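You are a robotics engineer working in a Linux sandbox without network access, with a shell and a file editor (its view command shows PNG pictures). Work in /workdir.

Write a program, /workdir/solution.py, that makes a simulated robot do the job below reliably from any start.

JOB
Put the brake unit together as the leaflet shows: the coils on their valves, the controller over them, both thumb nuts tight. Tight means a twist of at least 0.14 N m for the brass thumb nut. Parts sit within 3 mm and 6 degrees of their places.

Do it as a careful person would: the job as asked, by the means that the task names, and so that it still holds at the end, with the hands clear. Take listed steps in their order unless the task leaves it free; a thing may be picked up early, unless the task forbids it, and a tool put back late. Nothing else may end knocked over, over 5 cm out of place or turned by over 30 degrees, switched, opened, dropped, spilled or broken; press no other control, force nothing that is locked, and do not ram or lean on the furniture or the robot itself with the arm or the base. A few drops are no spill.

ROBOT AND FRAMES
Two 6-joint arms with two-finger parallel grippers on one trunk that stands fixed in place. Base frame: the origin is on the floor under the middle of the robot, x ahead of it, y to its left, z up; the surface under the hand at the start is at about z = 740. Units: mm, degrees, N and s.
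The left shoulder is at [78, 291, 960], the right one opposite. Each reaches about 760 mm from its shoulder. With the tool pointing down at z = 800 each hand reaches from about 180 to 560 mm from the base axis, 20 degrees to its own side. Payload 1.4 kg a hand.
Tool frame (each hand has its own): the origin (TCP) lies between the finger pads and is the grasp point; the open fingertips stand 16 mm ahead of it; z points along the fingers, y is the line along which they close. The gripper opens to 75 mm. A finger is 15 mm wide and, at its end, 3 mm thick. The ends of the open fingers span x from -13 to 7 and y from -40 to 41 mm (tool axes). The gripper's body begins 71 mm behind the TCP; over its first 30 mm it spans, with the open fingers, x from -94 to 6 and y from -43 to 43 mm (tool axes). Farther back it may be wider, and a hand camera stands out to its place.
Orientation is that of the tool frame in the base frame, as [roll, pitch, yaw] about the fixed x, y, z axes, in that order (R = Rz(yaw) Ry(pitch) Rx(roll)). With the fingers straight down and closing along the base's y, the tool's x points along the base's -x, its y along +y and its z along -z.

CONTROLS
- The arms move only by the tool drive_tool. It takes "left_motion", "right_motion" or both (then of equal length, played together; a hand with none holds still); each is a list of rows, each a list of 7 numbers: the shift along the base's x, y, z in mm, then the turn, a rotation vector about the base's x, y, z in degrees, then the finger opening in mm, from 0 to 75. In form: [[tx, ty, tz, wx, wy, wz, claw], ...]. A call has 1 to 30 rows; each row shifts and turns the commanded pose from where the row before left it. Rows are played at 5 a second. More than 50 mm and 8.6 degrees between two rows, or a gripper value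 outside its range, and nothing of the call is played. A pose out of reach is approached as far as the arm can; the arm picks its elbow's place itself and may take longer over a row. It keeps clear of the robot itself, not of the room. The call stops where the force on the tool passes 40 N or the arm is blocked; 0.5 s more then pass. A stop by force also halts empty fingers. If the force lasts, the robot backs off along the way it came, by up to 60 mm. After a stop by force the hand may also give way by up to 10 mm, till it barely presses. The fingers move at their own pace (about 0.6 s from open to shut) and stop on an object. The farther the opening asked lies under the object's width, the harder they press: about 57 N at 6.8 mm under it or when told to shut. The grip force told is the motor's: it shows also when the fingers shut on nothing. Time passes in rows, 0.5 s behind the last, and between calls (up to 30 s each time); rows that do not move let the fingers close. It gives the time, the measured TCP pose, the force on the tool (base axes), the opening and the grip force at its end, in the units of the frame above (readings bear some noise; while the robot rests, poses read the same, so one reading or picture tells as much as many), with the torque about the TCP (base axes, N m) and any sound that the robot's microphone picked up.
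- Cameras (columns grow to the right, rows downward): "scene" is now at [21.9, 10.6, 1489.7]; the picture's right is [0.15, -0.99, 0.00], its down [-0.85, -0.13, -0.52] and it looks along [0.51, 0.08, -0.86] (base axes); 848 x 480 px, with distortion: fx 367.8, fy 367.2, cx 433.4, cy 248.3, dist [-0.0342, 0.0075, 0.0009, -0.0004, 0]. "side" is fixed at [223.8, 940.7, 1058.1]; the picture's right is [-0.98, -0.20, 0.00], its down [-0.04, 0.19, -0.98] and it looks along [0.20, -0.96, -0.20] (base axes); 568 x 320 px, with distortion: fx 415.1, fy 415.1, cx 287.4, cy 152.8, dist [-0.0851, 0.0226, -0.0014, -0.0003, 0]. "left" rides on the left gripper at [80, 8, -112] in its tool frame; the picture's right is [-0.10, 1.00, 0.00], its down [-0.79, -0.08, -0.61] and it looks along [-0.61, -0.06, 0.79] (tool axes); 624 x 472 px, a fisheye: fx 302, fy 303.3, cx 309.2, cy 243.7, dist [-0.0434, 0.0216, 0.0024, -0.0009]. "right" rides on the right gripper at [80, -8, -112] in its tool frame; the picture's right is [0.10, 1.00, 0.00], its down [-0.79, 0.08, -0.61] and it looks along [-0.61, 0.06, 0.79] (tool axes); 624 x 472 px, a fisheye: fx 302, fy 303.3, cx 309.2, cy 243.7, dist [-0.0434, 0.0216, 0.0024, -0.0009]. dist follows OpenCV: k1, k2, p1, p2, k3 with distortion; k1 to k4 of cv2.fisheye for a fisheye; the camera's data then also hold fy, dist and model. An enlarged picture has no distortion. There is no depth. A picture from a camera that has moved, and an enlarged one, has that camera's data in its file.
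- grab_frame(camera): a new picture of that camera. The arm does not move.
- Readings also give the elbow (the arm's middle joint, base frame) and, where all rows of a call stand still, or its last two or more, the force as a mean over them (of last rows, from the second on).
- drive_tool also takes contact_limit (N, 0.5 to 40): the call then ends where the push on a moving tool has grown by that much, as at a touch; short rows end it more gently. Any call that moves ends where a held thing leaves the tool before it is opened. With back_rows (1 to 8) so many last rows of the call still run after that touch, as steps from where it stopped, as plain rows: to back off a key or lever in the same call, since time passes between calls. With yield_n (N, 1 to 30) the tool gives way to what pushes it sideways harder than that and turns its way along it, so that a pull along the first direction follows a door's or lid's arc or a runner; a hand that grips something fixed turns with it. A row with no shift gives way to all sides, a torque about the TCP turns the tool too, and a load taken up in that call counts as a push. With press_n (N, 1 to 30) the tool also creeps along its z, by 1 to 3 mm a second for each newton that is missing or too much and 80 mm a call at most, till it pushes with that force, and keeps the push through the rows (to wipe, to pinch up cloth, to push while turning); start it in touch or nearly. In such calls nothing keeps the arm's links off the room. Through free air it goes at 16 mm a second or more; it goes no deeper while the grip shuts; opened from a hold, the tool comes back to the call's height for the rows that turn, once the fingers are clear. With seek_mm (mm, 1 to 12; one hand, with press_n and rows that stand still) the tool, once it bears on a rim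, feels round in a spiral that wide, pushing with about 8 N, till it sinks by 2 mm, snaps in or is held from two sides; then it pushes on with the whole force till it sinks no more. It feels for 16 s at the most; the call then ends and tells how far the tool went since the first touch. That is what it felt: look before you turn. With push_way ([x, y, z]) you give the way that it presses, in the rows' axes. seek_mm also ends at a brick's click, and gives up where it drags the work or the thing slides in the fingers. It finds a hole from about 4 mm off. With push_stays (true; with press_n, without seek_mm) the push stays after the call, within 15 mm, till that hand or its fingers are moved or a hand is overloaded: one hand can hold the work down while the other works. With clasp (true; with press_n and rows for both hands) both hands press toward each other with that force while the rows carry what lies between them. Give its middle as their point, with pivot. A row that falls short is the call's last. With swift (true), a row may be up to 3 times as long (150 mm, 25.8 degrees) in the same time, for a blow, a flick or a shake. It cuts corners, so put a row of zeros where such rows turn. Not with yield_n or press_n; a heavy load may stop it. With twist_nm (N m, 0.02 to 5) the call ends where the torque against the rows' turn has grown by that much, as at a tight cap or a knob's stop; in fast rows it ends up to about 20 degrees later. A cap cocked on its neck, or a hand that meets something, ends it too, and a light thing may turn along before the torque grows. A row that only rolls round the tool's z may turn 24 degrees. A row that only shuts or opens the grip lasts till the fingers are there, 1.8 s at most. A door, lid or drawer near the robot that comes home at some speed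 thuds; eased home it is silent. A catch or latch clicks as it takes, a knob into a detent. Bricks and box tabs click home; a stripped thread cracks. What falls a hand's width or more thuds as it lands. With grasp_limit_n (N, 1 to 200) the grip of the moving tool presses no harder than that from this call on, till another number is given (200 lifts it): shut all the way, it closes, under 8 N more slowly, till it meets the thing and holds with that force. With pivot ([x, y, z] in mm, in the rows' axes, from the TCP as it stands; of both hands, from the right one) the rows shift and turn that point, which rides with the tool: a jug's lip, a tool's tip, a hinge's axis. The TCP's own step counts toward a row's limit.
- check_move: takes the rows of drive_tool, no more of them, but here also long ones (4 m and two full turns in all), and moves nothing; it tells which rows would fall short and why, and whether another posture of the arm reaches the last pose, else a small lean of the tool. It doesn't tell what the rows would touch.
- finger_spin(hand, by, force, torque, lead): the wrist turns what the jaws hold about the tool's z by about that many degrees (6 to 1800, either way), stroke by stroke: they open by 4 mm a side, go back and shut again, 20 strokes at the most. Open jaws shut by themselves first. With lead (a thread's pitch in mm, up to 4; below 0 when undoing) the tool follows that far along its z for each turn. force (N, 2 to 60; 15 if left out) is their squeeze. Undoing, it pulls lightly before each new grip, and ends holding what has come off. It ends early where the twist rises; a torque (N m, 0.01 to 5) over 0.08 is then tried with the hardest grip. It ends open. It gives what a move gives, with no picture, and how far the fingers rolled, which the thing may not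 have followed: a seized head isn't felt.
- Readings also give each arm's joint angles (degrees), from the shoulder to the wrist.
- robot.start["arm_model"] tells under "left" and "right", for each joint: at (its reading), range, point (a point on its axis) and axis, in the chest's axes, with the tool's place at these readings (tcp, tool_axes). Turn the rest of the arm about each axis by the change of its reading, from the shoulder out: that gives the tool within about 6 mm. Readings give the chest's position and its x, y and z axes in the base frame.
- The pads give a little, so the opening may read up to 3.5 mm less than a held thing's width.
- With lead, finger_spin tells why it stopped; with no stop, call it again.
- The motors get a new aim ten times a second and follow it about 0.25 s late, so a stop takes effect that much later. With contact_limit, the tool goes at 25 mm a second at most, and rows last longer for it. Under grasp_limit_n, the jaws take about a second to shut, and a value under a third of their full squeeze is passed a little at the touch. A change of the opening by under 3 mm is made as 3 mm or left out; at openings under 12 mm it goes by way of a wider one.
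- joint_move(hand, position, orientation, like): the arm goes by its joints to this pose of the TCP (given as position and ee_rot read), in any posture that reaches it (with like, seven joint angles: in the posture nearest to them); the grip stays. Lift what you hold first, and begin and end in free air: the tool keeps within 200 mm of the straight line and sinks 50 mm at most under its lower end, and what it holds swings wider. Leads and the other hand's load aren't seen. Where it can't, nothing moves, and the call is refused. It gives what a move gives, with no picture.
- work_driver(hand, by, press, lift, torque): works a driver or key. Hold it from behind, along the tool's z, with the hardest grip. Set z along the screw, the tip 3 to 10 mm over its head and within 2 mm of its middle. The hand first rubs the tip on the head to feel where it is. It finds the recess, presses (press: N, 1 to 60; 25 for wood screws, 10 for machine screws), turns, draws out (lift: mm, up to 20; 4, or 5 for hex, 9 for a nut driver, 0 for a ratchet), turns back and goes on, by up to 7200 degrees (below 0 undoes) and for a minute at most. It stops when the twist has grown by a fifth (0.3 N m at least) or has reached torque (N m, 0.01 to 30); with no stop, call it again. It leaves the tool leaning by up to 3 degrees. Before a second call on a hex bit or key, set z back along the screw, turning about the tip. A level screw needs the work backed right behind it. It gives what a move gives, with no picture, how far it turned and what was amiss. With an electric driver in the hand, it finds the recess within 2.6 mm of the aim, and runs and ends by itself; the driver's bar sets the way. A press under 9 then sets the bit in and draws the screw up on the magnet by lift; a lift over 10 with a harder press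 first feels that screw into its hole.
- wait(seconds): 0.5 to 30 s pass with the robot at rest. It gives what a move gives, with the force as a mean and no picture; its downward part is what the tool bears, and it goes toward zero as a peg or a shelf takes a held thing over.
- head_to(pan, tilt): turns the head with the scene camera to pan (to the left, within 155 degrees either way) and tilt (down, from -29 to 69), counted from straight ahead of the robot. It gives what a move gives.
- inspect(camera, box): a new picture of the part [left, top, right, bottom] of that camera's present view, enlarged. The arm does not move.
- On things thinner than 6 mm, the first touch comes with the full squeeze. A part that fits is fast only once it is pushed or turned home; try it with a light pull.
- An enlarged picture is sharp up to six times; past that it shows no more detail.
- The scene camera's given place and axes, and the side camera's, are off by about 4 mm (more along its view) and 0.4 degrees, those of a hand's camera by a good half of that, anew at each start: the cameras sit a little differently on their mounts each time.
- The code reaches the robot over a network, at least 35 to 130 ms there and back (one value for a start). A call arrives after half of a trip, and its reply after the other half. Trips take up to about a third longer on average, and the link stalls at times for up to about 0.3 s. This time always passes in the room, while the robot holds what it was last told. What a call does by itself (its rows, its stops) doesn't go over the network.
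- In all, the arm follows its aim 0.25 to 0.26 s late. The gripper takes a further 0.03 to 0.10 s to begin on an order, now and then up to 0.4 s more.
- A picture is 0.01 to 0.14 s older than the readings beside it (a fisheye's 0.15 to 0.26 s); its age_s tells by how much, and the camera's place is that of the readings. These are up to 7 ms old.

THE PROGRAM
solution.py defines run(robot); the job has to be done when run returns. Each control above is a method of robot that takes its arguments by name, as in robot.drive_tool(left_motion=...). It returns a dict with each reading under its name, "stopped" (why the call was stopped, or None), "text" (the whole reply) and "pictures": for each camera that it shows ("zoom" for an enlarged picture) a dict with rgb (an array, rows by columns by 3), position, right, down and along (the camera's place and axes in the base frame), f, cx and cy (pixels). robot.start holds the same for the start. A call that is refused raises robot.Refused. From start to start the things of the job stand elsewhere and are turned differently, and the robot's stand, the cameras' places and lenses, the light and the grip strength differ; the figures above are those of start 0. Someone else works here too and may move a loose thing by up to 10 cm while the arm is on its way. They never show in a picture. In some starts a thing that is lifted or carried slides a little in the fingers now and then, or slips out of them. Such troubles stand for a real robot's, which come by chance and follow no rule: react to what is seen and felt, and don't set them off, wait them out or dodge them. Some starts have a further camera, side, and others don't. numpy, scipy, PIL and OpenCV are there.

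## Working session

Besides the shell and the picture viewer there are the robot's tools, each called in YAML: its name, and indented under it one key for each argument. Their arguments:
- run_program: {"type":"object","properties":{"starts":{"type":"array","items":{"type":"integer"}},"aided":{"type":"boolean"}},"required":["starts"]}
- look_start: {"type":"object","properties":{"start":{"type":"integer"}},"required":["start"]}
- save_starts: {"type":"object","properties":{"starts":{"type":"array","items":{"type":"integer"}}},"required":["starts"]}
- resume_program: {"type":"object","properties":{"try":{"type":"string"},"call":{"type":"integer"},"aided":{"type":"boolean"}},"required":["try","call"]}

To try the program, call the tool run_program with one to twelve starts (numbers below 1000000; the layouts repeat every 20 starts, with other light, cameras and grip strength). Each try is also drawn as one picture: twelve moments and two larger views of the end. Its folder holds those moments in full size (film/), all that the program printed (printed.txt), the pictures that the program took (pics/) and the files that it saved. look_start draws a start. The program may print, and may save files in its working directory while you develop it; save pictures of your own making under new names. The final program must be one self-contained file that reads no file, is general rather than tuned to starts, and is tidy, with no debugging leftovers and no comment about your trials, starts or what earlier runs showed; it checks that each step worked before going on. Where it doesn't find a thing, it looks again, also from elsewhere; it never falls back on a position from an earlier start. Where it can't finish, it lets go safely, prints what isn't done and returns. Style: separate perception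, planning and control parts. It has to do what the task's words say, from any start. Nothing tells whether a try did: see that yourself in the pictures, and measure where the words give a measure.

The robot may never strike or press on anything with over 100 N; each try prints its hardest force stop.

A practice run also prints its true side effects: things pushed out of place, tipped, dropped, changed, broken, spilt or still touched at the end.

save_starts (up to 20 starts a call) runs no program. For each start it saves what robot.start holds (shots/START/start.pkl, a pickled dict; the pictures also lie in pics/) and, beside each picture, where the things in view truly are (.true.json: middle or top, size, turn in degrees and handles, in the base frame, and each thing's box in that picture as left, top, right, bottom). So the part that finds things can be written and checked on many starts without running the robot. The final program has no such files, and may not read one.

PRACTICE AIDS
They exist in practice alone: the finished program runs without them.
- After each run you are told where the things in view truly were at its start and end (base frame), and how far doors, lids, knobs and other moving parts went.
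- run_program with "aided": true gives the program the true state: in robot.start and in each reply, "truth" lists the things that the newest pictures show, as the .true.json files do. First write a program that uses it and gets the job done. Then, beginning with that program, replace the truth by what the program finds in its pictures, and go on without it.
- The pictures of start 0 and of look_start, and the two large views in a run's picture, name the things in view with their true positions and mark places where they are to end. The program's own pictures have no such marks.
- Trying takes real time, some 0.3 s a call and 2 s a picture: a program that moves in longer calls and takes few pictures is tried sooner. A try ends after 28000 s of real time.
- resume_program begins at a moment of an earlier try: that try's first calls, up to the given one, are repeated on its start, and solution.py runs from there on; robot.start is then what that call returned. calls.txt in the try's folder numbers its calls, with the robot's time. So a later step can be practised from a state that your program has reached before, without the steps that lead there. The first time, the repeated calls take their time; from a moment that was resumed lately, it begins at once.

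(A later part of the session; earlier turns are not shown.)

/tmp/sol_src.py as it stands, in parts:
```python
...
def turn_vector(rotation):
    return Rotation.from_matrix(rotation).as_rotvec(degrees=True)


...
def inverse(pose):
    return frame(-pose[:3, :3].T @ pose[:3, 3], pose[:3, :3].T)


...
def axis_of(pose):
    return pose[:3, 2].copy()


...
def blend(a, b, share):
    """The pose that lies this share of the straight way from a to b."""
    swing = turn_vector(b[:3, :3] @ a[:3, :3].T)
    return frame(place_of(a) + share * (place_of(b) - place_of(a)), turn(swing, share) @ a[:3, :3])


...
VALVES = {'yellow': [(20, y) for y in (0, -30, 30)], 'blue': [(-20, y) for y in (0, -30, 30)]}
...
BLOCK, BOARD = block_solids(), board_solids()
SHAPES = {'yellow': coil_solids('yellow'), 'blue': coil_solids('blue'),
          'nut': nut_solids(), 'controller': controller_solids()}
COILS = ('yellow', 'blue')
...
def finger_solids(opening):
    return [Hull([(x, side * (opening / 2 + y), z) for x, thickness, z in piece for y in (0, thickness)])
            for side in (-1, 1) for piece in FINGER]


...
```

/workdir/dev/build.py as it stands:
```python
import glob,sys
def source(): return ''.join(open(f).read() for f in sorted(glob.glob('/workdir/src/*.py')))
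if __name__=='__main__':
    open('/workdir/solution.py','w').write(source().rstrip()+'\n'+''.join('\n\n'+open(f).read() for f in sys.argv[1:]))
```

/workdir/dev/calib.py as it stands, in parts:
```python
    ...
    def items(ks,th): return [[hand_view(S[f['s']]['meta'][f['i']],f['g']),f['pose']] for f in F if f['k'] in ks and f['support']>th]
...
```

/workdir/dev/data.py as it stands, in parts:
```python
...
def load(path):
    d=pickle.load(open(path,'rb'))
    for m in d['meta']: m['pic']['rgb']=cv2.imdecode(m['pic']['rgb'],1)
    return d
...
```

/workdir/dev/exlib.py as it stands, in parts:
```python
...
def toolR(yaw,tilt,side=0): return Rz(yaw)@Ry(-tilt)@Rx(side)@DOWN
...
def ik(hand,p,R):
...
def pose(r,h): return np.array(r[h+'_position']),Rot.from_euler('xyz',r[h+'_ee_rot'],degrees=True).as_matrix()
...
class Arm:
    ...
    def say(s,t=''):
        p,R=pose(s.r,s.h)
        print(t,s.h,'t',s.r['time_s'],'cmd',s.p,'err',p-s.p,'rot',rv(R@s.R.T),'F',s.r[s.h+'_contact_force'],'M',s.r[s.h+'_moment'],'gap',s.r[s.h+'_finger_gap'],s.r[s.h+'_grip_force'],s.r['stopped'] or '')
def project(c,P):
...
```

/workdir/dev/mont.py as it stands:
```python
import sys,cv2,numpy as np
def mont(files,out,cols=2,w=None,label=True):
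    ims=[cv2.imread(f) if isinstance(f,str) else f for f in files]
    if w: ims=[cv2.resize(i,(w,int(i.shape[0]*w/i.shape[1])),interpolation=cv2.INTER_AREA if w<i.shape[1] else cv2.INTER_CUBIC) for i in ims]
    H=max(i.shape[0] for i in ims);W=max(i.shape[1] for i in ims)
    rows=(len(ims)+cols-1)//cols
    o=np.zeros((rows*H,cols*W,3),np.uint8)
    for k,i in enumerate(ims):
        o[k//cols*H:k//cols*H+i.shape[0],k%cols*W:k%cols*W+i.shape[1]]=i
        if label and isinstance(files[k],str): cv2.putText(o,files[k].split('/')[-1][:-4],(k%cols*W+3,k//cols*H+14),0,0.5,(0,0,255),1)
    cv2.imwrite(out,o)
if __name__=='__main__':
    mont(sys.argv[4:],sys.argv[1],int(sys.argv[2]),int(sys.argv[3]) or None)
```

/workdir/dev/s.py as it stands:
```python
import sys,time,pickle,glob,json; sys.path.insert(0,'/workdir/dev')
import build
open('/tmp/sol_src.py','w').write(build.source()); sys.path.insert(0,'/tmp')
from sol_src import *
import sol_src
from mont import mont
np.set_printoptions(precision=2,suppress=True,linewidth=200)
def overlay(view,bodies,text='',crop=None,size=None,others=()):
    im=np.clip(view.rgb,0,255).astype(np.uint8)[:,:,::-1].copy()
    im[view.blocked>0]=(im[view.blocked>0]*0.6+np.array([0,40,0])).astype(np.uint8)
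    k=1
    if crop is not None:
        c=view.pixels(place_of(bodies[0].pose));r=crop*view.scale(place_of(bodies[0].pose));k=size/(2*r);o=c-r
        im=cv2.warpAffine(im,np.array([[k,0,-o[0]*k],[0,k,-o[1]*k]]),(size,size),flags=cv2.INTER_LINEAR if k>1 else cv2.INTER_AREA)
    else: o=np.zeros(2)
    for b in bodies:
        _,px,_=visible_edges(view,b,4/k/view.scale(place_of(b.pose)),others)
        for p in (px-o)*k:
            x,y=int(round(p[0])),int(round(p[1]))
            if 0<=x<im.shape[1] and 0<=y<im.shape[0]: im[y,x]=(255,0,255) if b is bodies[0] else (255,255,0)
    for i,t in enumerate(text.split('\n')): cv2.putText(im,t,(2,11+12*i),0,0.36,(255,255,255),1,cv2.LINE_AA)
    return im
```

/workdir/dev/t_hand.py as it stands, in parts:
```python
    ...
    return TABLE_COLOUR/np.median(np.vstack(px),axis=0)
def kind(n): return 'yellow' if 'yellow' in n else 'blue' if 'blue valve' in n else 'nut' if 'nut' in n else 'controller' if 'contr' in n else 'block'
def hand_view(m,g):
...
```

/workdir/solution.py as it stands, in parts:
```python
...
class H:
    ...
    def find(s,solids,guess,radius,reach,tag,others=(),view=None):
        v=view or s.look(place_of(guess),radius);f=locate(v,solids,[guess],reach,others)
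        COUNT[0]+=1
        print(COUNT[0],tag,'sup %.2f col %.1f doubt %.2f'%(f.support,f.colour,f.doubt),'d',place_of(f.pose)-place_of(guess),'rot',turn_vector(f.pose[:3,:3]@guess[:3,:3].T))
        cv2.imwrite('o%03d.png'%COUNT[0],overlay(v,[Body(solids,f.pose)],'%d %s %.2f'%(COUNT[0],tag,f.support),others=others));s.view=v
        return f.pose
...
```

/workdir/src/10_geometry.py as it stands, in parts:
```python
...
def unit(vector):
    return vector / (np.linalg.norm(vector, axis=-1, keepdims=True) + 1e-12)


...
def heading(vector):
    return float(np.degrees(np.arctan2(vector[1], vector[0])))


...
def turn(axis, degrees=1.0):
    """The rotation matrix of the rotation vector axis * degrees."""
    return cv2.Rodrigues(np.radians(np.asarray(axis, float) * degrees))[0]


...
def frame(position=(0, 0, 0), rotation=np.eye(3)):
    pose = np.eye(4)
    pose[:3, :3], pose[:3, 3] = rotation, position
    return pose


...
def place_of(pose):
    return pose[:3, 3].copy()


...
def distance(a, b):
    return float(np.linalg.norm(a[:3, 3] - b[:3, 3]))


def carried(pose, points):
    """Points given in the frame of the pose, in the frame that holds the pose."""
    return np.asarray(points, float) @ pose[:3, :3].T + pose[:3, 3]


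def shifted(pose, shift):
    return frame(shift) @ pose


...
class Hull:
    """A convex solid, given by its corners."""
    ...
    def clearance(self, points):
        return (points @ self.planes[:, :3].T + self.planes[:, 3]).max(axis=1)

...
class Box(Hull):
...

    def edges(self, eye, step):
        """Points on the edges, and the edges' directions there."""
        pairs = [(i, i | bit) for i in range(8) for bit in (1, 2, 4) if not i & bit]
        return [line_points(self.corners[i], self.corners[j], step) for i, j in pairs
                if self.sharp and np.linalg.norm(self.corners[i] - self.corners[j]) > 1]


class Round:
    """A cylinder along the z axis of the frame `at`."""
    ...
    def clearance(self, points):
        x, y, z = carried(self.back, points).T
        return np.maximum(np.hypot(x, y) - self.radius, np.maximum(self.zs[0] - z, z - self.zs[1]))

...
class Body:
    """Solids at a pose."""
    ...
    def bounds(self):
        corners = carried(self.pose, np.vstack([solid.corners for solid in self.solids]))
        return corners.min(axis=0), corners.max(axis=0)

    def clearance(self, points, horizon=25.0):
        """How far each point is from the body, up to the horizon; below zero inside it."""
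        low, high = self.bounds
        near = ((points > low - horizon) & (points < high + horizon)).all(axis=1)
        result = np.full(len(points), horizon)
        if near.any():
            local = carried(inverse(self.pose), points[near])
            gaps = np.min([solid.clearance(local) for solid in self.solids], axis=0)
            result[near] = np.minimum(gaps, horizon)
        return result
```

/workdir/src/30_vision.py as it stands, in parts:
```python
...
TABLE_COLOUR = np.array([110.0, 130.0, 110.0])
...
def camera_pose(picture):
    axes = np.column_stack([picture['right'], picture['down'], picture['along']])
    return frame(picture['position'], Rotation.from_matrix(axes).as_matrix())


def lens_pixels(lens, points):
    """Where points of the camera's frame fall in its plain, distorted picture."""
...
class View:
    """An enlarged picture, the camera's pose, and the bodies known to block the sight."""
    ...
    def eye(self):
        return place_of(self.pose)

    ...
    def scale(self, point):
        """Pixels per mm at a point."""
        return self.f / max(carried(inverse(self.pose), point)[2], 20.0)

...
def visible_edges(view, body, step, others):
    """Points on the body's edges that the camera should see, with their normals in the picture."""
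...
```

```bash
cd /workdir && cat > src/50_arm.py <<'E'
# =============================================================================
# Planning: reach, clearance and routes
# =============================================================================

SHOULDERS = {'left': np.array([60.0, 300, 960]), 'right': np.array([60.0, -300, 960])}
SHOULDER_OFFSET, UPPER_ARM, FOREARM, ELBOW_OFFSET, WRIST = 20.0, 264.0, 252.24, 13.76, 74.0
WRIST_IN_TOOL = np.array([-44, 0, -166.3])
DOWN = np.diag([-1.0, 1, -1])
PARKED = {'left': frame((250, 460, 980), DOWN), 'right': frame((250, -400, 980), DOWN)}
PLATFORM = Body([Box((-300, 165), (-420, 420), (700, 870))], np.eye(4))
TRAVEL_CLEARANCE = 28.0


def posture_of(side, pose):
    """The arm's swing, its wrist's radius and height, and the hand's pitch, sway and roll."""
    wrist = carried(pose, WRIST_IN_TOOL) - SHOULDERS[side]
    swing = heading(wrist)
    hand = turn(Z, -swing) @ pose[:3, :3] @ DOWN
    pitch, roll = np.arctan2(hand[0, 2], hand[2, 2]), np.arctan2(hand[1, 0], hand[1, 1])
    sway = -np.arcsin(np.clip(hand[1, 2], -1, 1))
    return np.array([swing, np.hypot(*wrist[:2]) - SHOULDER_OFFSET + WRIST * np.sin(pitch),
                     wrist[2] + WRIST * np.cos(pitch), *np.degrees([pitch, sway, roll])])


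def pose_of(side, posture):
    swing, radius, height, pitch, sway, roll = posture
    rotation = turn(Z, swing) @ turn(Y, pitch) @ turn(X, sway) @ turn(Z, roll) @ DOWN
    wrist = np.array([radius + SHOULDER_OFFSET, 0, height]) - turn(Y, pitch) @ Z * WRIST
    return frame(SHOULDERS[side] + turn(Z, swing) @ wrist - rotation @ WRIST_IN_TOOL, rotation)


def slack(side, pose):
    """How far the arm is from its nearest limit, in mm, with 2 mm to a degree."""
    _, radius, height, pitch, sway, roll = posture_of(side, pose)
    span = max(np.hypot(radius, height), 20.0)
    if span >= UPPER_ARM + FOREARM:
        return UPPER_ARM + FOREARM - span
    bend = np.degrees(np.arccos((span ** 2 - UPPER_ARM ** 2 - FOREARM ** 2) / (2 * UPPER_ARM * FOREARM)))
    rise = np.arccos((span ** 2 + UPPER_ARM ** 2 - FOREARM ** 2) / (2 * UPPER_ARM * span))
    shoulder, elbow = 90 - np.degrees(np.arctan2(height, radius) + rise), bend + ELBOW_OFFSET
    wrist = pitch - shoulder - elbow + 180
    margins = (shoulder + 60, 160 - elbow, 88 - abs(wrist), 88 - abs(sway), 118 - abs(roll))
    return min(UPPER_ARM + FOREARM - span, radius - 100, 2 * min(margins))


def padded(solids, step, padding):
    """Points on the solids, each with the room that it is to be given."""
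    points = np.vstack([(solid if isinstance(solid, Hull) else solid.hull()).skin(step) for solid in solids])
    return np.column_stack([points, np.full(len(points), padding)])


@lru_cache
def hand_skin(opening):
    fingers = finger_solids(opening)
    camera = Hull([(x, y, z) for x in (72, 102) for y in (-22, 22) for z in (-138, -106)]
                  + [(0, y, z) for y in (-12, 12) for z in (-130, -90)])
    return np.vstack([padded(fingers[0::3], 3.5, 0), padded(fingers[1::3], 8, 2),
                      padded(fingers[2::3] + [Box((-95, 6), (-46, 46), (-105, -71)), camera], 16, 6),
                      padded([Round(45, (-220, -105), at=frame((-44, 0, 0)))], 28, 12)])


@lru_cache
def part_skin(kind):
    return padded([s for s in SHAPES[kind] if np.ptp(s.corners[:, 2]) > 1], 7 if kind == 'controller' else 4, 0)


def skin_of(opening, kind=None, held=None):
    """The hand and the part that it holds, as padded points in the tool frame."""
    skin = hand_skin(round(opening))
    if kind:
        part = part_skin(kind)
        skin = np.vstack([skin, np.column_stack([carried(held, part[:, :3]), part[:, 3]])])
    return skin


def room(pose, skin, obstacles, horizon=TRAVEL_CLEARANCE):
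    """The least gap between the skin, at this pose, and the obstacles."""
    points = carried(pose, skin[:, :3])
    low, high, least = points.min(axis=0) - horizon - 12, points.max(axis=0) + horizon + 12, horizon
    for body in obstacles:
        if (body.bounds[0] < high).all() and (body.bounds[1] > low).all():
            least = min(least, (body.clearance(points, horizon + 12) - skin[:, 3]).min())
    return least


def backed_off(side, pose, rise):
    """The pose lifted, and drawn toward the shoulder if that is needed to keep it in reach."""
    inward = unit((SHOULDERS[side] - place_of(pose)) * [1, 1, 0])
    options = [shifted(pose, rise * Z + back * inward) for back in np.linspace(0, rise, 6)]
    return max(options, key=lambda option: min(slack(side, option), 12))


def stand_off(side, pose, skin, obstacles, least=40):
    """The nearest pose above this one at which the arm's errors can do no harm."""
    for rise in range(least, 150, 12):
        raised = backed_off(side, pose, rise)
        if room(raised, skin, obstacles) >= TRAVEL_CLEARANCE:
            break
    return raised


def sweep(side, start, goal):
    """Poses from start to goal along which the arm's joints move evenly."""
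    a, b = posture_of(side, start), posture_of(side, goal)
    count = 1 + int(max(np.abs(b - a) @ [0, 0, 0, 1, 1, 1] / 14, abs(b[5] - a[5]) / 7,
                        abs(b[0] - a[0]) / 4, distance(start, goal) / 35))
    return [pose_of(side, a + (b - a) * (i + 1) / count) for i in range(count)]


def route(side, start, goal, skin, obstacles):
    """The lowest way from start to goal that is well clear of the obstacles, or else the clearest."""
    middle = frame(SHOULDERS[side] * [1, 0.75, 1] + [290, 0, 0], DOWN)
    detours = [[]] + [[backed_off(side, start, rise), backed_off(side, goal, rise)] for rise in (35, 70, 110)]
    detours += [[backed_off(side, start, rise), middle, backed_off(side, goal, rise)] for rise in (50, 120)]
    wanted = min(room(start, skin, obstacles), room(goal, skin, obstacles)) - 3
    best = (-np.inf, None)
    for stops in ([start] + detour + [goal] for detour in detours):
        poses = [pose for a, b in zip(stops, stops[1:]) for pose in sweep(side, a, b)]
        if min(slack(side, pose) for pose in poses) >= min(2, slack(side, start)):
            least = min(room(pose, skin, obstacles) for pose in poses)
            best = max(best, (least, poses), key=lambda option: option[0])
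            if least >= wanted:
                break
    return best[1]


E
python3 - <<'E'
s=open('/workdir/src/10_geometry.py').read()
s=s.replace('''    def edges(self, eye, step):
        """Points on the rims and''','''    def hull(self):
        ring = [turn(Z, angle) @ X * self.radius for angle in range(0, 360, 30)]
        return Hull(carried(self.at, [point + z * Z for point in ring for z in self.zs]))

    def edges(self, eye, step):
        """Points on the rims and''')
s=s.replace("def clearance(self, points, horizon=25.0):","def clearance(self, points, horizon):")
s=s.replace("result = np.full(len(points), horizon)","result = np.full(len(points), float(horizon))")
open('/workdir/src/10_geometry.py','w').write(s)
E
cat > /tmp/t.py <<'E'
import sys; sys.path.insert(0,'/workdir/dev')
from s import *
import exlib
rng=np.random.default_rng(0)
for i in range(4):
    T=frame([400+rng.normal()*50,150+rng.normal()*50,820],exlib.toolR(*rng.uniform(-50,50,3)))
    q=posture_of('left',T);print(q,exlib.ik('left',place_of(T),T[:3,:3]),np.abs(pose_of('left',q)-T).max(),slack('left',T))
t=time.time();sk=skin_of(30,'controller',frame((0,0,10),DOWN));print(sk.shape,hand_skin(30).shape,part_skin('nut').shape,time.time()-t)
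B=frame((494,60,794));obs=[Body(BLOCK,B),Body(BOARD,B),PLATFORM]
T=frame((494,60,850),DOWN)
t=time.time();print(room(T,hand_skin(30),obs),time.time()-t)
t=time.time();[slack('left',T) for i in range(100)];print((time.time()-t)/100)
t=time.time();print(len(route('left',PARKED['left'],frame((420,-50,850),DOWN),sk,obs)),time.time()-t)
E
python3 /tmp/t.py
```

```text
[-39.69 524.52 -26.62  45.52  35.87  -5.1 ] {'d': np.float64(525.1949765799137)} 2.842170943040401e-14 -8.954976579913705
[-22.12 488.21  46.5   31.8   31.69  56.06] {'d': np.float64(490.4), 'q': array([-22.12,  66.79,  50.16,  94.85,  31.69,  56.06])} 5.684341886080802e-14 -13.706931332810825
[-14.33 512.35 -18.38  49.07 -15.24  33.07] {'d': np.float64(512.7), 'q': array([-14.33,  85.47,  27.23, 116.36, -15.24,  33.07])} 1.1368683772161603e-13 -56.71958194877439
[-20.32 425.2   71.16  15.22 -15.25  23.78] {'d': np.float64(431.1), 'q': array([-20.32,  47.98,  80.53,  66.71, -15.25,  23.78])} 5.684341886080802e-14 42.575352660531365
(1826, 4) (954, 4) (201, 4) 0.022296905517578125
16.239088914585775 0.0008089542388916016
2.7167797088623048e-05Traceback (most recent call last):
  File "/tmp/t.py", line 13, in <module>
    t=time.time();print(len(route('left',PARKED['left'],frame((420,-50,850),DOWN),sk,obs)),time.time()-t)
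                        ~~~^^^^^^^^^^^^^^^^^^^^^^^^^^^^^^^^^^^^^^^^^^^^^^^^^^^^^^^^^^^^^^^
TypeError: object of type 'NoneType' has no len()
```

```bash
cd /workdir && cat > src/40_cameras.py <<'E'
class Camera:
    """One of the robot's cameras, with its colours balanced on the table in front of the robot."""

    def __init__(self, robot, name, table_points):
        self.robot, self.name = robot, name
        self.lens = robot.grab_frame(camera=name)['pictures'][name]
        self.pose = camera_pose(self.lens)
        self.size = np.array(self.lens['rgb'].shape[1::-1])
        pixels = lens_pixels(self.lens, carried(inverse(self.pose), table_points))
        x, y = np.int32(pixels[((pixels > 0) & (pixels < self.size - 1)).all(axis=1)]).T
        self.gains = TABLE_COLOUR / np.median(self.lens['rgb'][y, x] + 1.0, axis=0)

    def view(self, points, blockers=(), correction=np.eye(4)):
        """An enlarged picture that shows the points, as far as they are in sight."""
        pixels = lens_pixels(self.lens, carried(inverse(self.pose), points)).clip(0, self.size)
        low, high = pixels.min(axis=0), pixels.max(axis=0)
        half = np.clip((high - low) / 2, self.size / 12, self.size * 0.45)
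        if self.lens.get('model') == 'fisheye':
            half = np.full(2, min(half.max(), self.size.min() * 0.45))
        middle = np.clip((low + high) / 2, half, self.size - half - 1)
        box = [int(value) for value in (*(middle - half), *(middle + half))]
        picture = self.robot.inspect(camera=self.name, box=box)['pictures']['zoom']
        return View(picture, correction @ camera_pose(picture), self.gains, blockers)


def around(point, radius):
    return point + radius * np.vstack([np.eye(3), -np.eye(3)])


def table_patch(ys):
    """Points of the bare table just ahead of the robot."""
    return np.array([(x, y, 740) for x in range(230, 380, 10) for y in range(*ys, 10)], float)


E
cat > src/70_hand.py <<'E'
# =============================================================================
# Control: the hands
# =============================================================================

FULL_GRIP, FULL_OPENING = 200, 75.0


class Trouble(Exception):
    """A step did not go as planned."""


class Hand:
    """An arm with its gripper and camera. All of its poses are in the terms of its own readings."""

    def __init__(self, robot, side):
        self.robot, self.side = robot, side
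        self.note(robot.start)
        self.command, self.opening = self.pose, min(self.gap, FULL_OPENING)
        self.kind = self.held = self.camera = self.mount = None
        self.true_mount = np.eye(4)

    def note(self, reply):
        def reading(name):
            return reply[f'{self.side}_{name}']
        self.pose = frame(reading('position'), Rotation.from_euler('xyz', reading('ee_rot'), degrees=True).as_matrix())
        self.gap, self.force, self.moment = reading('finger_gap'), reading('contact_force'), reading('moment')

    @property
    def skin(self):
        return skin_of(self.gap, self.kind, self.held)

    @property
    def lag(self):
        """How far the tool is from its command."""
        return place_of(self.pose) - place_of(self.command)

    def move(self, poses, opening=None, pace=40.0, rest=2, **limits):
        """Commands the poses in turn, `pace` mm a row. Tells whether the move ran to its end."""
        if opening is not None:
            self.opening = float(np.clip(opening, 0, FULL_OPENING))
        steps = [self.command]
        for goal in poses:
            start = steps[-1]
            swing = np.linalg.norm(turn_vector(goal[:3, :3] @ start[:3, :3].T))
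            count = 1 + int(max(distance(start, goal) / pace, swing / 8.2))
            steps += [blend(start, goal, (i + 1) / count) for i in range(count)]
        steps += [steps[-1]] * rest
        for first in range(0, len(steps) - 1, 30):
            chunk = steps[first:first + 31]
            rows = [[*map(float, place_of(b) - place_of(a)), *map(float, turn_vector(b[:3, :3] @ a[:3, :3].T)),
                     self.opening] for a, b in zip(chunk, chunk[1:])]
            reply = self.robot.drive_tool(**{f'{self.side}_motion': rows}, **limits)
            self.note(reply)
            self.command = chunk[-1]
            if reply['stopped'] or 'short' in reply['text']:
                self.command = self.pose
                return False
        return True

    def travel(self, goal, obstacles, opening=None):
        for _ in range(2):
            skin = self.skin if opening is None else skin_of(opening)
            poses = route(self.side, self.command, goal, skin, obstacles)
            if poses and self.move(poses, opening):
                return
            self.move([backed_off(self.side, self.pose, 30)], pace=15)
        raise Trouble(f'the {self.side} arm could not get through')

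    def correct(self, goal, share=1.0, **options):
        """Moves the command by what the tool lacks of the goal."""
        swing = turn_vector(goal[:3, :3] @ self.pose[:3, :3].T)
        place = place_of(self.command) + share * (place_of(goal) - place_of(self.pose))
        return self.move([frame(place, turn(swing, share) @ self.command[:3, :3])], **options)

    def settle(self, goal, tolerance, tries=4):
        for _ in range(tries):
            if distance(self.pose, goal) > tolerance:
                self.correct(goal, 0.75, rest=1)

    def start_camera(self):
        self.camera = Camera(self.robot, self.side, table_patch((200, 420) if self.side == 'left' else (-420, -200)))
        self.mount = inverse(self.pose) @ self.camera.pose

    def view(self, points):
        self.camera.pose = self.pose @ self.mount
        return self.camera.view(points, [Body(finger_solids(self.gap), self.pose)],
                                self.pose @ self.true_mount @ inverse(self.pose))


E
cat > dev/dbg.py <<'E'
# ---- dev-only logging ----
import pickle,time
np.set_printoptions(precision=1,suppress=True,linewidth=200)
COUNT=[0];SAVE=True
def overlay(view,bodies,text='',others=()):
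    im=np.clip(view.rgb,0,255).astype(np.uint8)[:,:,::-1].copy()
    for b in bodies:
        _,px,_=visible_edges(view,b,4/view.scale(place_of(b.pose)),others)
        for p in px:
            x,y=int(round(p[0])),int(round(p[1]))
            if 0<=x<im.shape[1] and 0<=y<im.shape[0]: im[y,x]=(255,0,255) if b is bodies[0] else (255,255,0)
    for i,t in enumerate(text.split('\n')): cv2.putText(im,t,(2,im.shape[0]-8-18*i),0,0.6,(255,255,255),1,cv2.LINE_AA)
    return im
def name_of(solids): return 'block' if solids is BLOCK else next((k for k,v in SHAPES.items() if v is solids),'?')
_locate=locate
def locate(view,solids,guesses,reach,others=(),**k):
    t=time.time();f=_locate(view,solids,guesses,reach,others,**k);g=guesses[0];COUNT[0]+=1
    print('  #%d'%COUNT[0],name_of(solids),'r%g sup %.2f col %.1f doubt %.2f'%(reach,f.support,f.colour,f.doubt),'d',place_of(f.pose)-place_of(g),'rot',turn_vector(f.pose[:3,:3]@g[:3,:3].T),'%.1fs'%(time.time()-t))
    if SAVE:
        cv2.imwrite('o%03d.jpg'%COUNT[0],overlay(view,[Body(solids,f.pose)],'%d %s %.2f'%(COUNT[0],name_of(solids),f.support),others=others))
        if f.support<0.7 or SAVE=='all':
            pickle.dump(dict(rgb=cv2.imencode('.png',np.clip(view.rgb,0,255).astype(np.uint8))[1],f=view.f,centre=view.centre,pose=view.pose,blockers=[(b.solids[0].corners[0,1]*-2,b.pose) for b in view.blockers],
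             name=name_of(solids),guesses=guesses,reach=reach,others=[(name_of(o.solids),o.pose) for o in others],fit=f.pose,k=k),open('v%03d.pkl'%COUNT[0],'wb'))
    return f
_note=Hand.note
def note(s,r): s.r=r;_note(s,r)
Hand.note=note
_move=Hand.move
def move(s,poses,*a,**k):
    import sys
    ok=_move(s,poses,*a,**k);r=s.r;f=sys._getframe(1);who=f.f_code.co_name+'<'+f.f_back.f_code.co_name
    print('   ',s.side[0],who,'t%.1f'%r['time_s'],place_of(s.pose),'lag',s.lag,turn_vector(s.pose[:3,:3]@s.command[:3,:3].T),'F',np.array(s.force),'M',np.round(np.array(s.moment)*100),'gap',s.gap,r[s.side+'_grip_force'],*[v for k,v in r.items() if 'sound' in k and v],'' if ok else 'NOT OK '+str(r['stopped'] or r['text'][:300]))
    return ok
Hand.move=move
def kind(n): return 'yellow' if 'yellow' in n else 'blue' if 'blue valve' in n else 'nut' if 'nut' in n else 'controller' if 'contr' in n else 'block' if 'block' in n else 'other'
E
cat > dev/xl.py <<'E'
def toolR(yaw,tilt,side=0): return turn(Z,yaw)@turn(Y,-tilt)@turn(X,side)@DOWN
def up(T,d): return shifted(T,Z*d)
def aligned(obj,tool):
    z=axis_of(obj);y=unit(np.cross(z,np.cross(tool[:3,1],z)));return frame(place_of(obj),np.column_stack([np.cross(y,z),y,z]))
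def grasp(top,depth,tilt):
    R=toolR(0,tilt);return frame(Z*(top-depth)-R@np.array([-1,0,16]),R)
def setup(robot):
    L,R=Hand(robot,'left'),Hand(robot,'right')
    for h in (L,R): h.travel(PARKED[h.side],[PLATFORM]);h.start_camera()
    robot.head_to(pan=0,tilt=58)
    return L,R,truth(robot)
def truth(robot): return [dict(t,kind=kind(t['name'])) for t in robot.inspect(camera='scene',box=[200,100,650,380])['truth']]
def find(h,solids,guess,radius,reach,others=(),view=None):
    h.v=view or h.view(around(place_of(guess),radius));f=locate(h.v,solids,[guess],reach,others)
    if f.support<0.7: f=max(f,locate(h.v,solids,[f.pose],15,others),key=lambda f:f.support)
    return f.pose
E
cat > dev/ex5.py <<'E'
SAVE='all'
def run(robot):
    L,R,T=setup(robot)
    B=frame((494.5,60,794));obs=[PLATFORM,Body(BLOCK,B),Body(BOARD,B)]
    t=[t for t in T if t['kind']=='controller'][0];C=frame(np.array(t['centre'])+[0,0,7.5],turn(Z,t['yaw']+90));k='controller';h=R
    seat=frame((0,0,32));tilt=42
    G=frame(rotation=turn(Z,90))@grasp(17,17-2.5-6*np.sin(np.radians(tilt)),tilt)
    h.travel(backed_off('right',C@G,70),obs+[Body(SHAPES[k],C)],45)
    c=find(h,SHAPES[k],C,100,25)
    h.move([up(c@G,20)]);c=find(h,SHAPES[k],c,100,6)
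    h.move([c@G],pace=8);h.settle(c@G,1.2,3);c=find(h,SHAPES[k],c,100,6)
    h.move([],0,grasp_limit_n=200)
    h.move([up(h.command,30)],pace=10)
    h.kind=k;h.held=inverse(h.pose)@find(h,SHAPES[k],h.pose@inverse(G),100,6)
    h.travel(frame([400,-60,930],toolR(90,70)),obs)
    h.held=inverse(h.pose)@find(h,SHAPES[k],h.pose@h.held,100,6)
    L.travel(frame([400,150,930],toolR(-90,45)),obs)
    find(L,SHAPES[k],h.pose@h.held,110,25)
    L.travel(frame([410,90,930],toolR(-80,35)),obs)
    find(L,SHAPES[k],h.pose@h.held,110,25)
    L.travel(frame([400,200,950],toolR(-90,35)),obs);L.travel(PARKED['left'],obs)
    h.travel(backed_off('right',B@seat@inverse(h.held),75),obs)
    h.held=inverse(h.pose)@find(h,SHAPES[k],h.pose@h.held,100,6)
    def oth(b): return [Body(SHAPES[k],h.pose@h.held)]+[Body(SHAPES[kk],b@frame((x,y,11))) for kk in COILS for x,y in VALVES[kk]]
    b=find(h,BLOCK,B,110,25,oth(B))
    assert distance(b,B)<35
    h.move([b@up(seat,52)@inverse(h.held)],pace=10)
    def rel():
        nonlocal b
        b=find(h,BLOCK,b,110,4,oth(b));h.held=inverse(h.pose)@find(h,SHAPES[k],h.pose@h.held,100,4,view=h.v)
        print('rel',place_of(inverse(b@seat)@h.pose@h.held),turn_vector((inverse(b@seat)@h.pose@h.held)[:3,:3]))
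    rel()
    robot.inspect(camera='scene',box=[330,150,470,230])
    h.settle(b@up(seat,45)@inverse(h.held),0.7);rel()
    h.settle(b@up(seat,44)@inverse(h.held),0.7);rel()
    for i in range(9):
        h.move([shifted(h.command,-axis_of(b)*5)],pace=2.5,rest=1,contact_limit=10);rel()
    h.move([],40,rest=3)
    h.move([up(h.command,50)]);h.kind=None
    h.travel(PARKED['right'],obs)
    robot.inspect(camera='scene',box=[330,150,470,230])
E
python3 dev/build.py dev/dbg.py dev/xl.py dev/ex5.py
```

```text
(no output)
```

resume_program:
  try: "010_start40"
  call: 173
  aided: true

```text
start 40: the program ran to its end; ended at 280 s after 63 calls; force stops 0; side effects: none; picture: runs/013_start40/film.png
truly, at the start (base frame, mm): yellow valve coil middle [650.0, 179.0, 751.0], turned 103.0 degrees; yellow valve coil middle [553.0, 387.0, 751.0], turned -135.0 degrees; yellow valve coil middle [382.0, 211.0, 751.0], turned -4.0 degrees; blue valve coil middle [367.0, 154.0, 751.0], turned -25.0 degrees; blue valve coil middle [510.0, 255.0, 759.0], turned -177.0 degrees; blue valve coil middle [450.0, 309.0, 759.0], turned 16.0 degrees; brake controller middle [591.0, -102.0, 772.0], turned 142.0 degrees; brass thumb nut middle [428.0, -208.0, 755.0], turned 53.0 degrees; brass thumb nut middle [322.0, -124.0, 747.0], turned 28.0 degrees; brake valve block middle [522.0, 60.0, 791.0], turned -90.0 degrees; short blue kit board middle [505.0, 60.0, 748.0], turned -90.0 degrees
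truly, at the end (base frame, mm): yellow valve coil middle [515.0, 60.0, 805.0], turned 92.0 degrees; yellow valve coil middle [516.0, 30.0, 805.0], turned -177.0 degrees; yellow valve coil middle [515.0, 91.0, 805.0], turned -10.0 degrees; blue valve coil middle [475.0, 60.0, 805.0], turned -29.0 degrees; blue valve coil middle [475.0, 31.0, 805.0], turned 156.0 degrees; blue valve coil middle [475.0, 90.0, 805.0], turned -12.0 degrees; brake controller middle [495.0, 60.0, 818.0], turned -89.0 degrees; brass thumb nut middle [428.0, -208.0, 755.0], turned 53.0 degrees; brass thumb nut middle [322.0, -124.0, 747.0], turned 28.0 degrees
.6 -1.9] M [-8.  2.  1.] gap 23.7 56.6 
  #24 block r4 sup 0.83 col 0.6 doubt 0.34 d [-0.1  0.2  0.1] rot [ 0.3 -0.1 -0. ] 0.3s
  #25 controller r4 sup 0.92 col 2.0 doubt 0.11 d [ 0.5 -0.2 -0.1] rot [ 0.1 -0.  -0. ] 0.1s
rel [-0.2  1.6 28. ] [-0.3 -0.3  0.2]
    r run<<module> t263.7 [493.5  54.9 875.2] lag [-1.3 -5.3 -3.9] [-1.5  0.7 -0.5] F [ 1.9  0.  -0.5] M [-9.  3.  0.] gap 23.7 56.9 
  #26 block r4 sup 0.85 col 0.3 doubt 0.35 d [-0.2 -0.5 -0.1] rot [-0.2  0.   0. ] 0.3s
  #27 controller r4 sup 0.91 col 1.7 doubt 0.11 d [-0.6  0.1  0.2] rot [0.  0.  0.1] 0.1s
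rel [-0.4  1.4 22.8] [-0.1 -0.4  0.2]
    r run<<module> t265.4 [493.5  55.  871.3] lag [-1.5 -5.2 -2.8] [-1.4  0.7 -0.5] F [-0.7  0.2 -0.7] M [-5.  6. -2.] gap 23.7 56.8 
  #28 block r4 sup 0.84 col 0.2 doubt 0.38 d [-0.3 -0.3 -0.3] rot [ 0. -0. -0.] 0.3s
  #29 controller r4 sup 0.92 col 2.1 doubt 0.11 d [ 0.1 -0.3  0.3] rot [-0.1 -0.  -0. ] 0.1s
rel [-0.2  1.5 19.5] [-0.1 -0.4  0.2]
    r run<<module> t267.4 [493.8  55.  865.7] lag [-1.4 -5.3 -3.5] [-1.5  0.9 -0.5] F [-3.7 -1.4 -1.5] M [-6.  2. -3.] gap 23.7 56.9 
  #30 block r4 sup 0.85 col 0.4 doubt 0.43 d [-0.2  0.  -0.2] rot [-0.1 -0.2  0. ] 0.3s
  #31 controller r4 sup 0.91 col 1.9 doubt 0.12 d [ 0.   0.2 -0.4] rot [-0.  0.  0.] 0.1s
rel [ 0.2  1.5 13.6] [-0.1 -0.1  0.2]
    r run<<module> t269.1 [493.9  54.9 859.8] lag [-1.6 -5.5 -4.4] [-1.7  1.1 -0.6] F [-0.8 -0.8 -0.3] M [-8.  4. -5.] gap 23.7 57.6 
  #32 block r4 sup 0.86 col 0.7 doubt 0.48 d [-0.1 -0.5 -0.1] rot [-0.   0.1  0. ] 0.3s
  #33 controller r4 sup 0.90 col 1.7 doubt 0.12 d [0.1 0.  0.1] rot [0.1 0.  0.1] 0.1s
rel [0.1 1.8 7.8] [-0.2  0.1  0.2]
    r run<<module> t271.0 [494.2  54.4 856. ] lag [-1.5 -6.1 -3.2] [-1.7  1.2 -0.6] F [-1.  -0.3 -0.4] M [-12.   9.  -6.] gap 23.7 57.7 
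  #34 block r4 sup 0.81 col 0.7 doubt 0.64 d [-0.5  3.4 -3.9] rot [ 0.1 -3.  -3.2] 0.3s
  #35 controller r4 sup 0.65 col 1.5 doubt 0.15 d [-0.  -3.8 -0.1] rot [ 0.2 -0.1  0.1] 0.1s
  #36 controller r15 sup 0.89 col 1.6 doubt 0.12 d [ 0.1  4.1 -0.1] rot [-0.2  0.1 -0.1] 0.6s
rel [ 3.1 -1.8  7.7] [-0.2  3.2  3.4]
    r run<<module> t273.5 [498.4  57.3 857. ] lag [ 2.7 -3.2 -2.2] [-0.8  0.  -0.5] F [2.9 2.3 1. ] M [-5.  7. -3.] gap 39.6 0.0 
    r run<<module> t274.9 [498.4  58.8 906.6] lag [ 2.7 -1.7 -2.6] [-0.4 -0.2 -0.3] F [-1.6 -0.8 -1.3] M [ 0. -4. -3.] gap 39.6 0.2 
    r travel<run t279.7 [ 253.8 -401.9  980.2] lag [ 3.8 -1.9  0.2] [ 0.1 -0.1  0.3] F [ 0.  -0.4 -0.2] M [ 1. -3.  2.] gap 39.6 0.1
```

```bash
cd /workdir && head -62 runs/013_start40/printed.txt | cut -c1-170; cd runs/013_start40; python3 ../../dev/mont.py ../../view/a.png 4 450 o00{1,4,6,7}.jpg o0{10,14,32,34}.jpg
```

```text
    l travel<setup t197.3 [249.7 459.8 980.9] lag [-0.3 -0.2  0.9] [ 0.2  0.1 -0. ] F [-1.7  0.2 -0.8] M [ 3. -6.  0.] gap 29.2 0.0 
    r travel<setup t198.6 [ 250.5 -400.1  979.3] lag [ 0.5 -0.1 -0.7] [0.1 0.  0.1] F [-2.2  0.2 -1.7] M [-1.  4. -1.] gap 75.0 0.0 
    r travel<run t204.2 [585.6 -95.2 868.4] lag [ 3.6 -0.2  1.2] [0.2 0.1 0.2] F [-5.2 -3.6  0.1] M [ 2. -5.  3.] gap 45.0 0.0 
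  #1 controller r25 sup 0.85 col 2.2 doubt 0.10 d [ 3.2 13.  11.8] rot [ 0.6 -4.5 -1.1] 0.8s
    r run<<module> t206.6 [585.2 -84.5 826. ] lag [ 1.2 -2.6 -2.4] [-0.2  0.7  0.1] F [ 3.2  1.9 -0.1] M [-2.  4.  6.] gap 45.0 0.0 
  #2 controller r6 sup 0.83 col 2.3 doubt 0.11 d [-5.3  1.6  0.7] rot [ 0.2 -0.1  0.2] 0.3s
    r run<<module> t208.5 [579.9 -82.4 807.9] lag [ 1.2 -2.  -1.1] [-0.3  0.7  0.1] F [4.8 3.1 0.6] M [4. 3. 3.] gap 44.9 0.0 
    r correct<settle t209.5 [578.9 -81.2 808. ] lag [ 1.2 -2.3 -1.9] [-0.3  0.6  0.2] F [ 5.7  3.3 -0.2] M [-2.  9.  0.] gap 45.0 0.0 
    r correct<settle t210.5 [579.2 -79.8 808.7] lag [ 1.7 -1.5 -2. ] [-0.4  0.6  0.4] F [-0.3 -0.7 -0.6] M [-2.  4.  4.] gap 45.0 0.2 
  #3 controller r6 sup 0.84 col 2.3 doubt 0.14 d [-1.4 -0.1  0.7] rot [ 0.1  0.1 -0.1] 0.2s
    r run<<module> t212.0 [578.7 -80.3 808.8] lag [ 1.2 -2.  -1.9] [-0.4  0.5  0.1] F [5.8 3.2 0.1] M [-2. 13. -2.] gap 23.7 56.5 
    r run<<module> t213.8 [577.5 -79.8 836. ] lag [-0.  -1.5 -4.7] [-0.1  1.1  0.3] F [-0.5 -0.2 -2.8] M [ 1. -2. -2.] gap 23.7 57.1 
  #4 controller r6 sup 0.89 col 2.4 doubt 0.14 d [-0.5  1.   1.1] rot [ 0.2  0.1 -0.3] 0.2s
    r travel<run t222.3 [402.2 -63.7 926.3] lag [ 2.2 -3.7 -3.7] [-1.7  0.6 -1.3] F [-0.2  0.3 -1.1] M [-9.  4. -1.] gap 23.7 57.5 
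  #5 controller r6 sup 0.89 col 1.7 doubt 0.11 d [ 0.1 -0.2  0.1] rot [ 0.  -0.   0.1] 0.2s
    l travel<run t227.7 [398.4 148.9 932.4] lag [-1.6 -1.1  2.4] [0.8 0.1 0.3] F [ 1.6 -0.1  0.6] M [1. 2. 4.] gap 29.2 0.1 
  #6 controller r25 sup 0.96 col 2.2 doubt 0.65 d [ 3.9 -3.  -8.6] rot [1.  3.2 1.3] 0.4s
    l travel<run t229.9 [409.8  90.3 934.7] lag [-0.2  0.3  4.7] [ 0.3  0.1 -0.3] F [-2.4  1.4 -0.4] M [ 0.  3. -2.] gap 29.2 0.0 
  #7 controller r25 sup 0.84 col 2.3 doubt 0.88 d [ 9.3 -0.8 -6.6] rot [0.6 3.1 1.2] 0.3s
    l travel<run t232.3 [401.9 200.1 952.5] lag [1.9 0.1 2.5] [0.9 0.  0.4] F [ 1.5 -0.1  0.2] M [ 1. -6.  2.] gap 29.2 0.1 
    l travel<run t237.7 [251.7 458.6 983.5] lag [ 1.7 -1.4  3.5] [ 0.1  0.1 -0.5] F [2.2 0.7 1.1] M [ 0.  0. -2.] gap 29.2 0.3 
    r travel<run t239.7 [497.   47.3 915.3] lag [ 2.  -2.3 -2.1] [-0.9 -0.1 -0. ] F [-6.7 -3.4 -2.9] M [ 0. -2. -1.] gap 23.7 57.0 
  #8 controller r6 sup 0.91 col 1.9 doubt 0.10 d [ 0.3 -0.1 -0.2] rot [-0.  0.  0.] 0.2s
  #9 block r25 sup 0.47 col 1.0 doubt 0.47 d [ 7.  13.5  8.8] rot [ 0.7  1.5 -0.9] 2.1s
  #10 block r15 sup 0.48 col 1.0 doubt 0.47 d [-0.   0.5 -0.1] rot [-0.2 -0.1 -0. ] 2.1s
    r run<<module> t245.9 [507.9  59.9 902. ] lag [ 4.  -3.  -1.2] [-1.2 -0.6 -0.1] F [-5.7 -3.1 -3.8] M [ 0. -8. -2.] gap 23.7 57.0 
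  #11 block r4 sup 0.43 col 0.2 doubt 0.45 d [-0.3 -2.5  2.7] rot [ 3.5 -0.3 -1.4] 0.5s
  #12 block r15 sup 0.79 col 0.3 doubt 0.26 d [-2.6 -3.9 -2. ] rot [-3.6 -3.7  1.7] 0.7s
  #13 controller r4 sup 0.92 col 2.1 doubt 0.10 d [0.1 0.1 0.2] rot [0. 0. 0.] 0.1s
rel [12.9  3.3 49.6] [-1.2  3.5 -0.5]
    r correct<settle t248.3 [494.4  56.8 895.7] lag [ 0.7 -3.5 -3.3] [-1.3  0.5 -0.2] F [ 6.1  3.  -1.8] M [-4.  1.  3.] gap 23.7 57.1 
    r correct<settle t249.3 [492.8  55.  893.7] lag [-0.8 -5.  -5.9] [-1.4  1.1 -0.3] F [-0.3 -0.4 -4.4] M [ 3.  2. -1.] gap 23.7 57.3 
    r correct<settle t250.3 [495.2  56.8 895.4] lag [ 0.5 -4.3 -6.3] [-1.2  1.1 -0.5] F [ 0.9  0.3 -3.1] M [ 0.  1. -1.] gap 23.7 57.0 
    r correct<settle t251.2 [494.5  56.7 896.9] lag [ 0.5 -4.1 -5.7] [-1.3  1.1 -0.5] F [ 5.6  2.2 -2. ] M [-2.  6.  1.] gap 23.7 56.9 
  #14 block r4 sup 0.84 col 0.6 doubt 0.28 d [-1.4 -0.7  1.9] rot [ 0.2 -0.   0.1] 0.4s
  #15 controller r4 sup 0.91 col 1.9 doubt 0.10 d [-0.2  0.2 -0.1] rot [0. 0. 0.] 0.1s
rel [ 1.4  1.5 43.3] [-0.3  0.1 -0.2]
    r correct<settle t252.8 [491.8  55.6 896.7] lag [-1.1 -4.1 -6.3] [-1.5  1.3 -0.7] F [ 5.8  2.7 -2.2] M [-5.  5. -3.] gap 23.7 57.4 
    r correct<settle t253.8 [493.3  54.6 896.8] lag [-0.5 -4.8 -6.8] [-1.6  0.9 -0.5] F [ 3.4  0.8 -2.4] M [-3.  3.  0.] gap 23.7 57.3 
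    r correct<settle t254.8 [492.9  54.9 897.6] lag [-0.7 -4.9 -6.5] [-1.7  0.7 -0.4] F [ 5.4  3.1 -2.3] M [-7.  4.  0.] gap 23.7 56.8 
  #16 block r4 sup 0.82 col 0.7 doubt 0.28 d [ 0.5 -1.1 -0.1] rot [ 0.  -0.  -0.2] 0.3s
  #17 controller r4 sup 0.91 col 1.9 doubt 0.10 d [ 0.2 -0.4  0.1] rot [-0.  -0.1  0. ] 0.1s
rel [-0.3  0.4 44.2] [-0.2 -0.3  0.3]
    r run<<module> t256.5 [493.4  54.5 893.7] lag [-0.5 -5.4 -5.4] [-1.7  0.6 -0.5] F [ 3.5  1.9 -2.1] M [-3.  3. -1.] gap 23.7 57.1 
  #18 block r4 sup 0.83 col 0.6 doubt 0.29 d [ 0.5 -0.3 -0.4] rot [ 0.1  0.1 -0. ] 0.3s
  #19 controller r4 sup 0.92 col 2.0 doubt 0.10 d [0.4 0.2 0.1] rot [ 0.  0. -0.] 0.1s
rel [-0.3  0.6 40.8] [-0.2 -0.5  0.3]
    r run<<module> t258.4 [494.1  53.9 890.8] lag [ 0.  -6.  -3.3] [-1.5  0.6 -0.7] F [-4.5 -1.8 -3.1] M [-5.  2. -5.] gap 23.7 57.1 
  #20 block r4 sup 0.82 col 0.6 doubt 0.31 d [ 0.3 -1.2 -0.7] rot [ 0.1 -0.  -0.1] 0.3s
  #21 controller r4 sup 0.91 col 1.8 doubt 0.11 d [ 0.  -0.4 -0.3] rot [-0.1  0.1  0.1] 0.1s
rel [ 0.1  1.  38.3] [-0.3 -0.5  0.3]
    r run<<module> t260.3 [493.4  54.9 885.3] lag [-0.9 -5.1 -3.8] [-1.5  0.8 -0.5] F [ 1.3  0.2 -0.7] M [-3.  6.  0.] gap 23.7 56.3 
  #22 block r4 sup 0.84 col 0.6 doubt 0.31 d [-1.2  0.9 -0. ] rot [-0.2  0.1  0.1] 0.3s
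  #23 controller r4 sup 0.91 col 1.8 doubt 0.11 d [-0.5  0.3  0.1] rot [ 0.  -0.1 -0.1] 0.1s
rel [-0.4  1.2 32.9] [-0.1 -0.4  0.2]
    r run<<module> t262.0 [493.1  55.5 880.7] lag [-1.4 -4.6 -3.4] [-1.5  0.8 -0.5] F [ 1.1  0.6 -1.9] M [-8.  2.  1.] gap 23.7 56.6 
  #24 block r4 sup 0.83 col 0.6 doubt 0.34 d [-0.1  0.2  0.1] rot [ 0.3 -0.1 -0. ] 0.3s
  #25 controller r4 sup 0.92 col 2.0 doubt 0.11 d [ 0.5 -0.2 -0.1] rot [ 0.1 -0.  -0. ] 0.1s
rel [-0.2  1.6 28. ] [-0.3 -0.3  0.2]
    r run<<module> t263.7 [493.5  54.9 875.2] lag [-1.3 -5.3 -3.9] [-1.5  0.7 -0.5] F [ 1.9  0.  -0.5] M [-9.  3.  0.] gap 23.7 56.9 
  #26 block r4 sup 0.85 col 0.3 doubt 0.35 d [-0.2 -0.5 -0.1] rot [-0.2  0.   0. ] 0.3s
  #27 controller r4 sup 0.91 col 1.7 doubt 0.11 d [-0.6  0.1  0.2] rot [0.  0.  0.1] 0.1s
```

View /workdir/view/a.png

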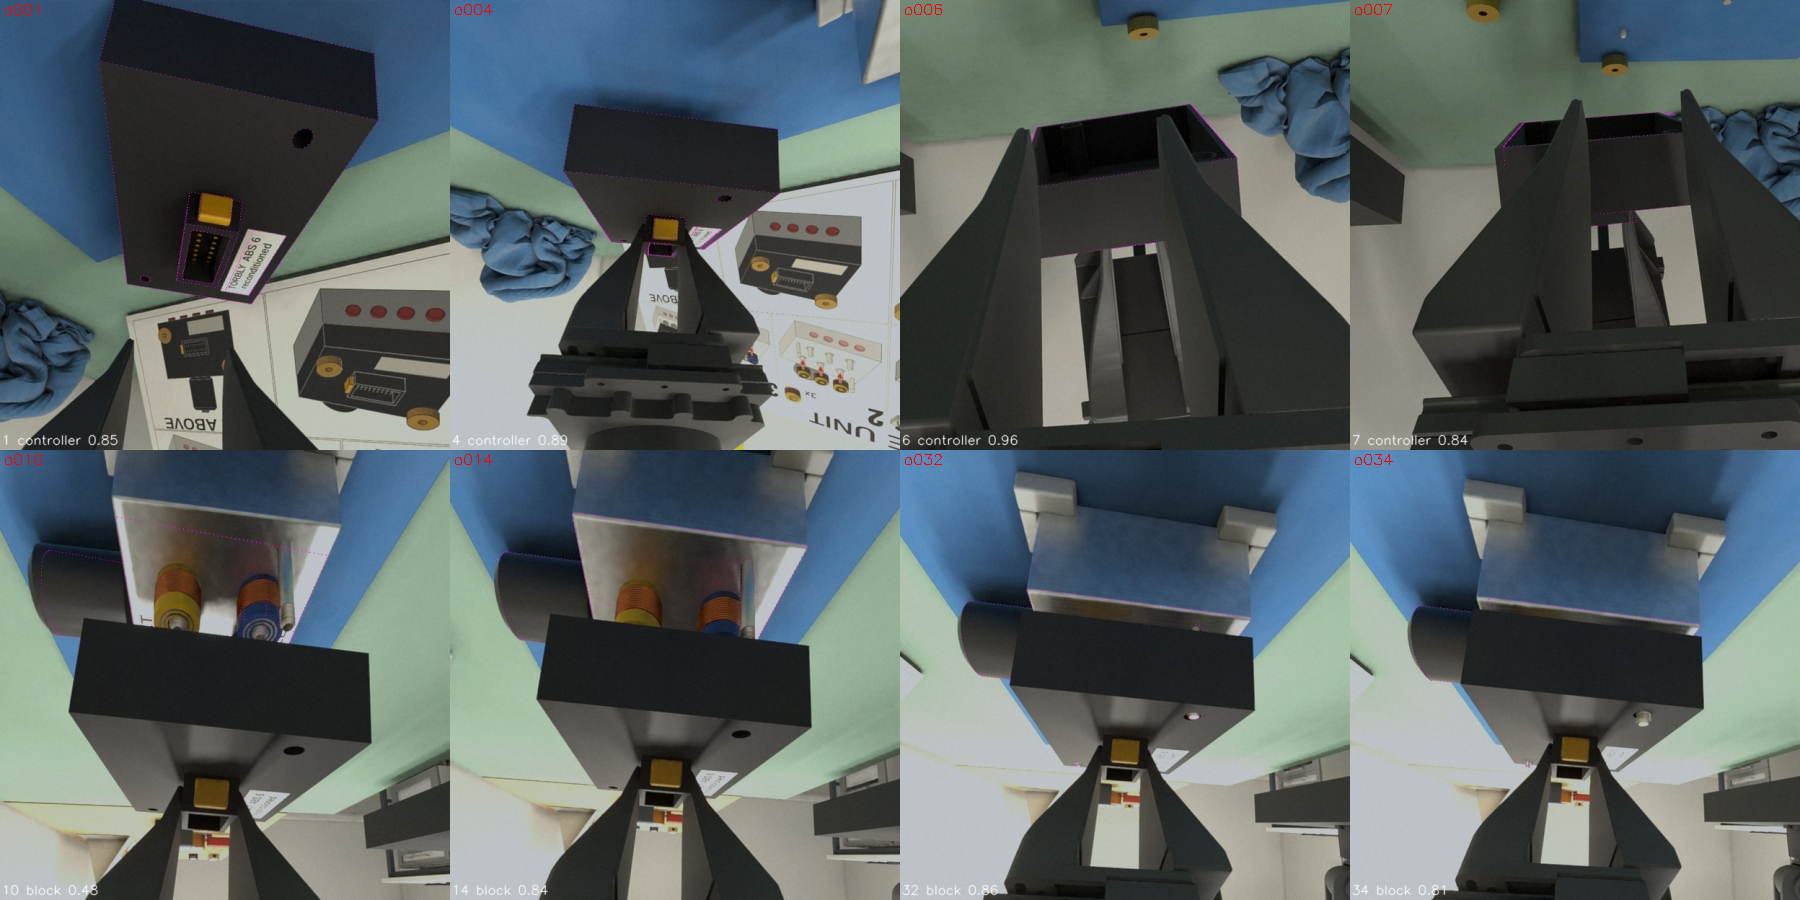

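```bash
cd /workdir
python3 - <<'E'
import cv2,glob,numpy as np,pickle
a=cv2.imdecode(pickle.load(open('runs/013_start40/v006.pkl','rb'))['rgb'],1)[:,:,::-1]
c=a[120:290,150:490].astype(np.float32);c=np.clip(255*(c/70)**0.8,0,255).astype(np.uint8)
cv2.imwrite('view/a.png',cv2.resize(c,None,fx=4,fy=4,interpolation=cv2.INTER_CUBIC))
E
tail -2 runs/013_start40/calls.txt
```

```text
235 279.7 s drive_tool
236 279.8 s inspect
```

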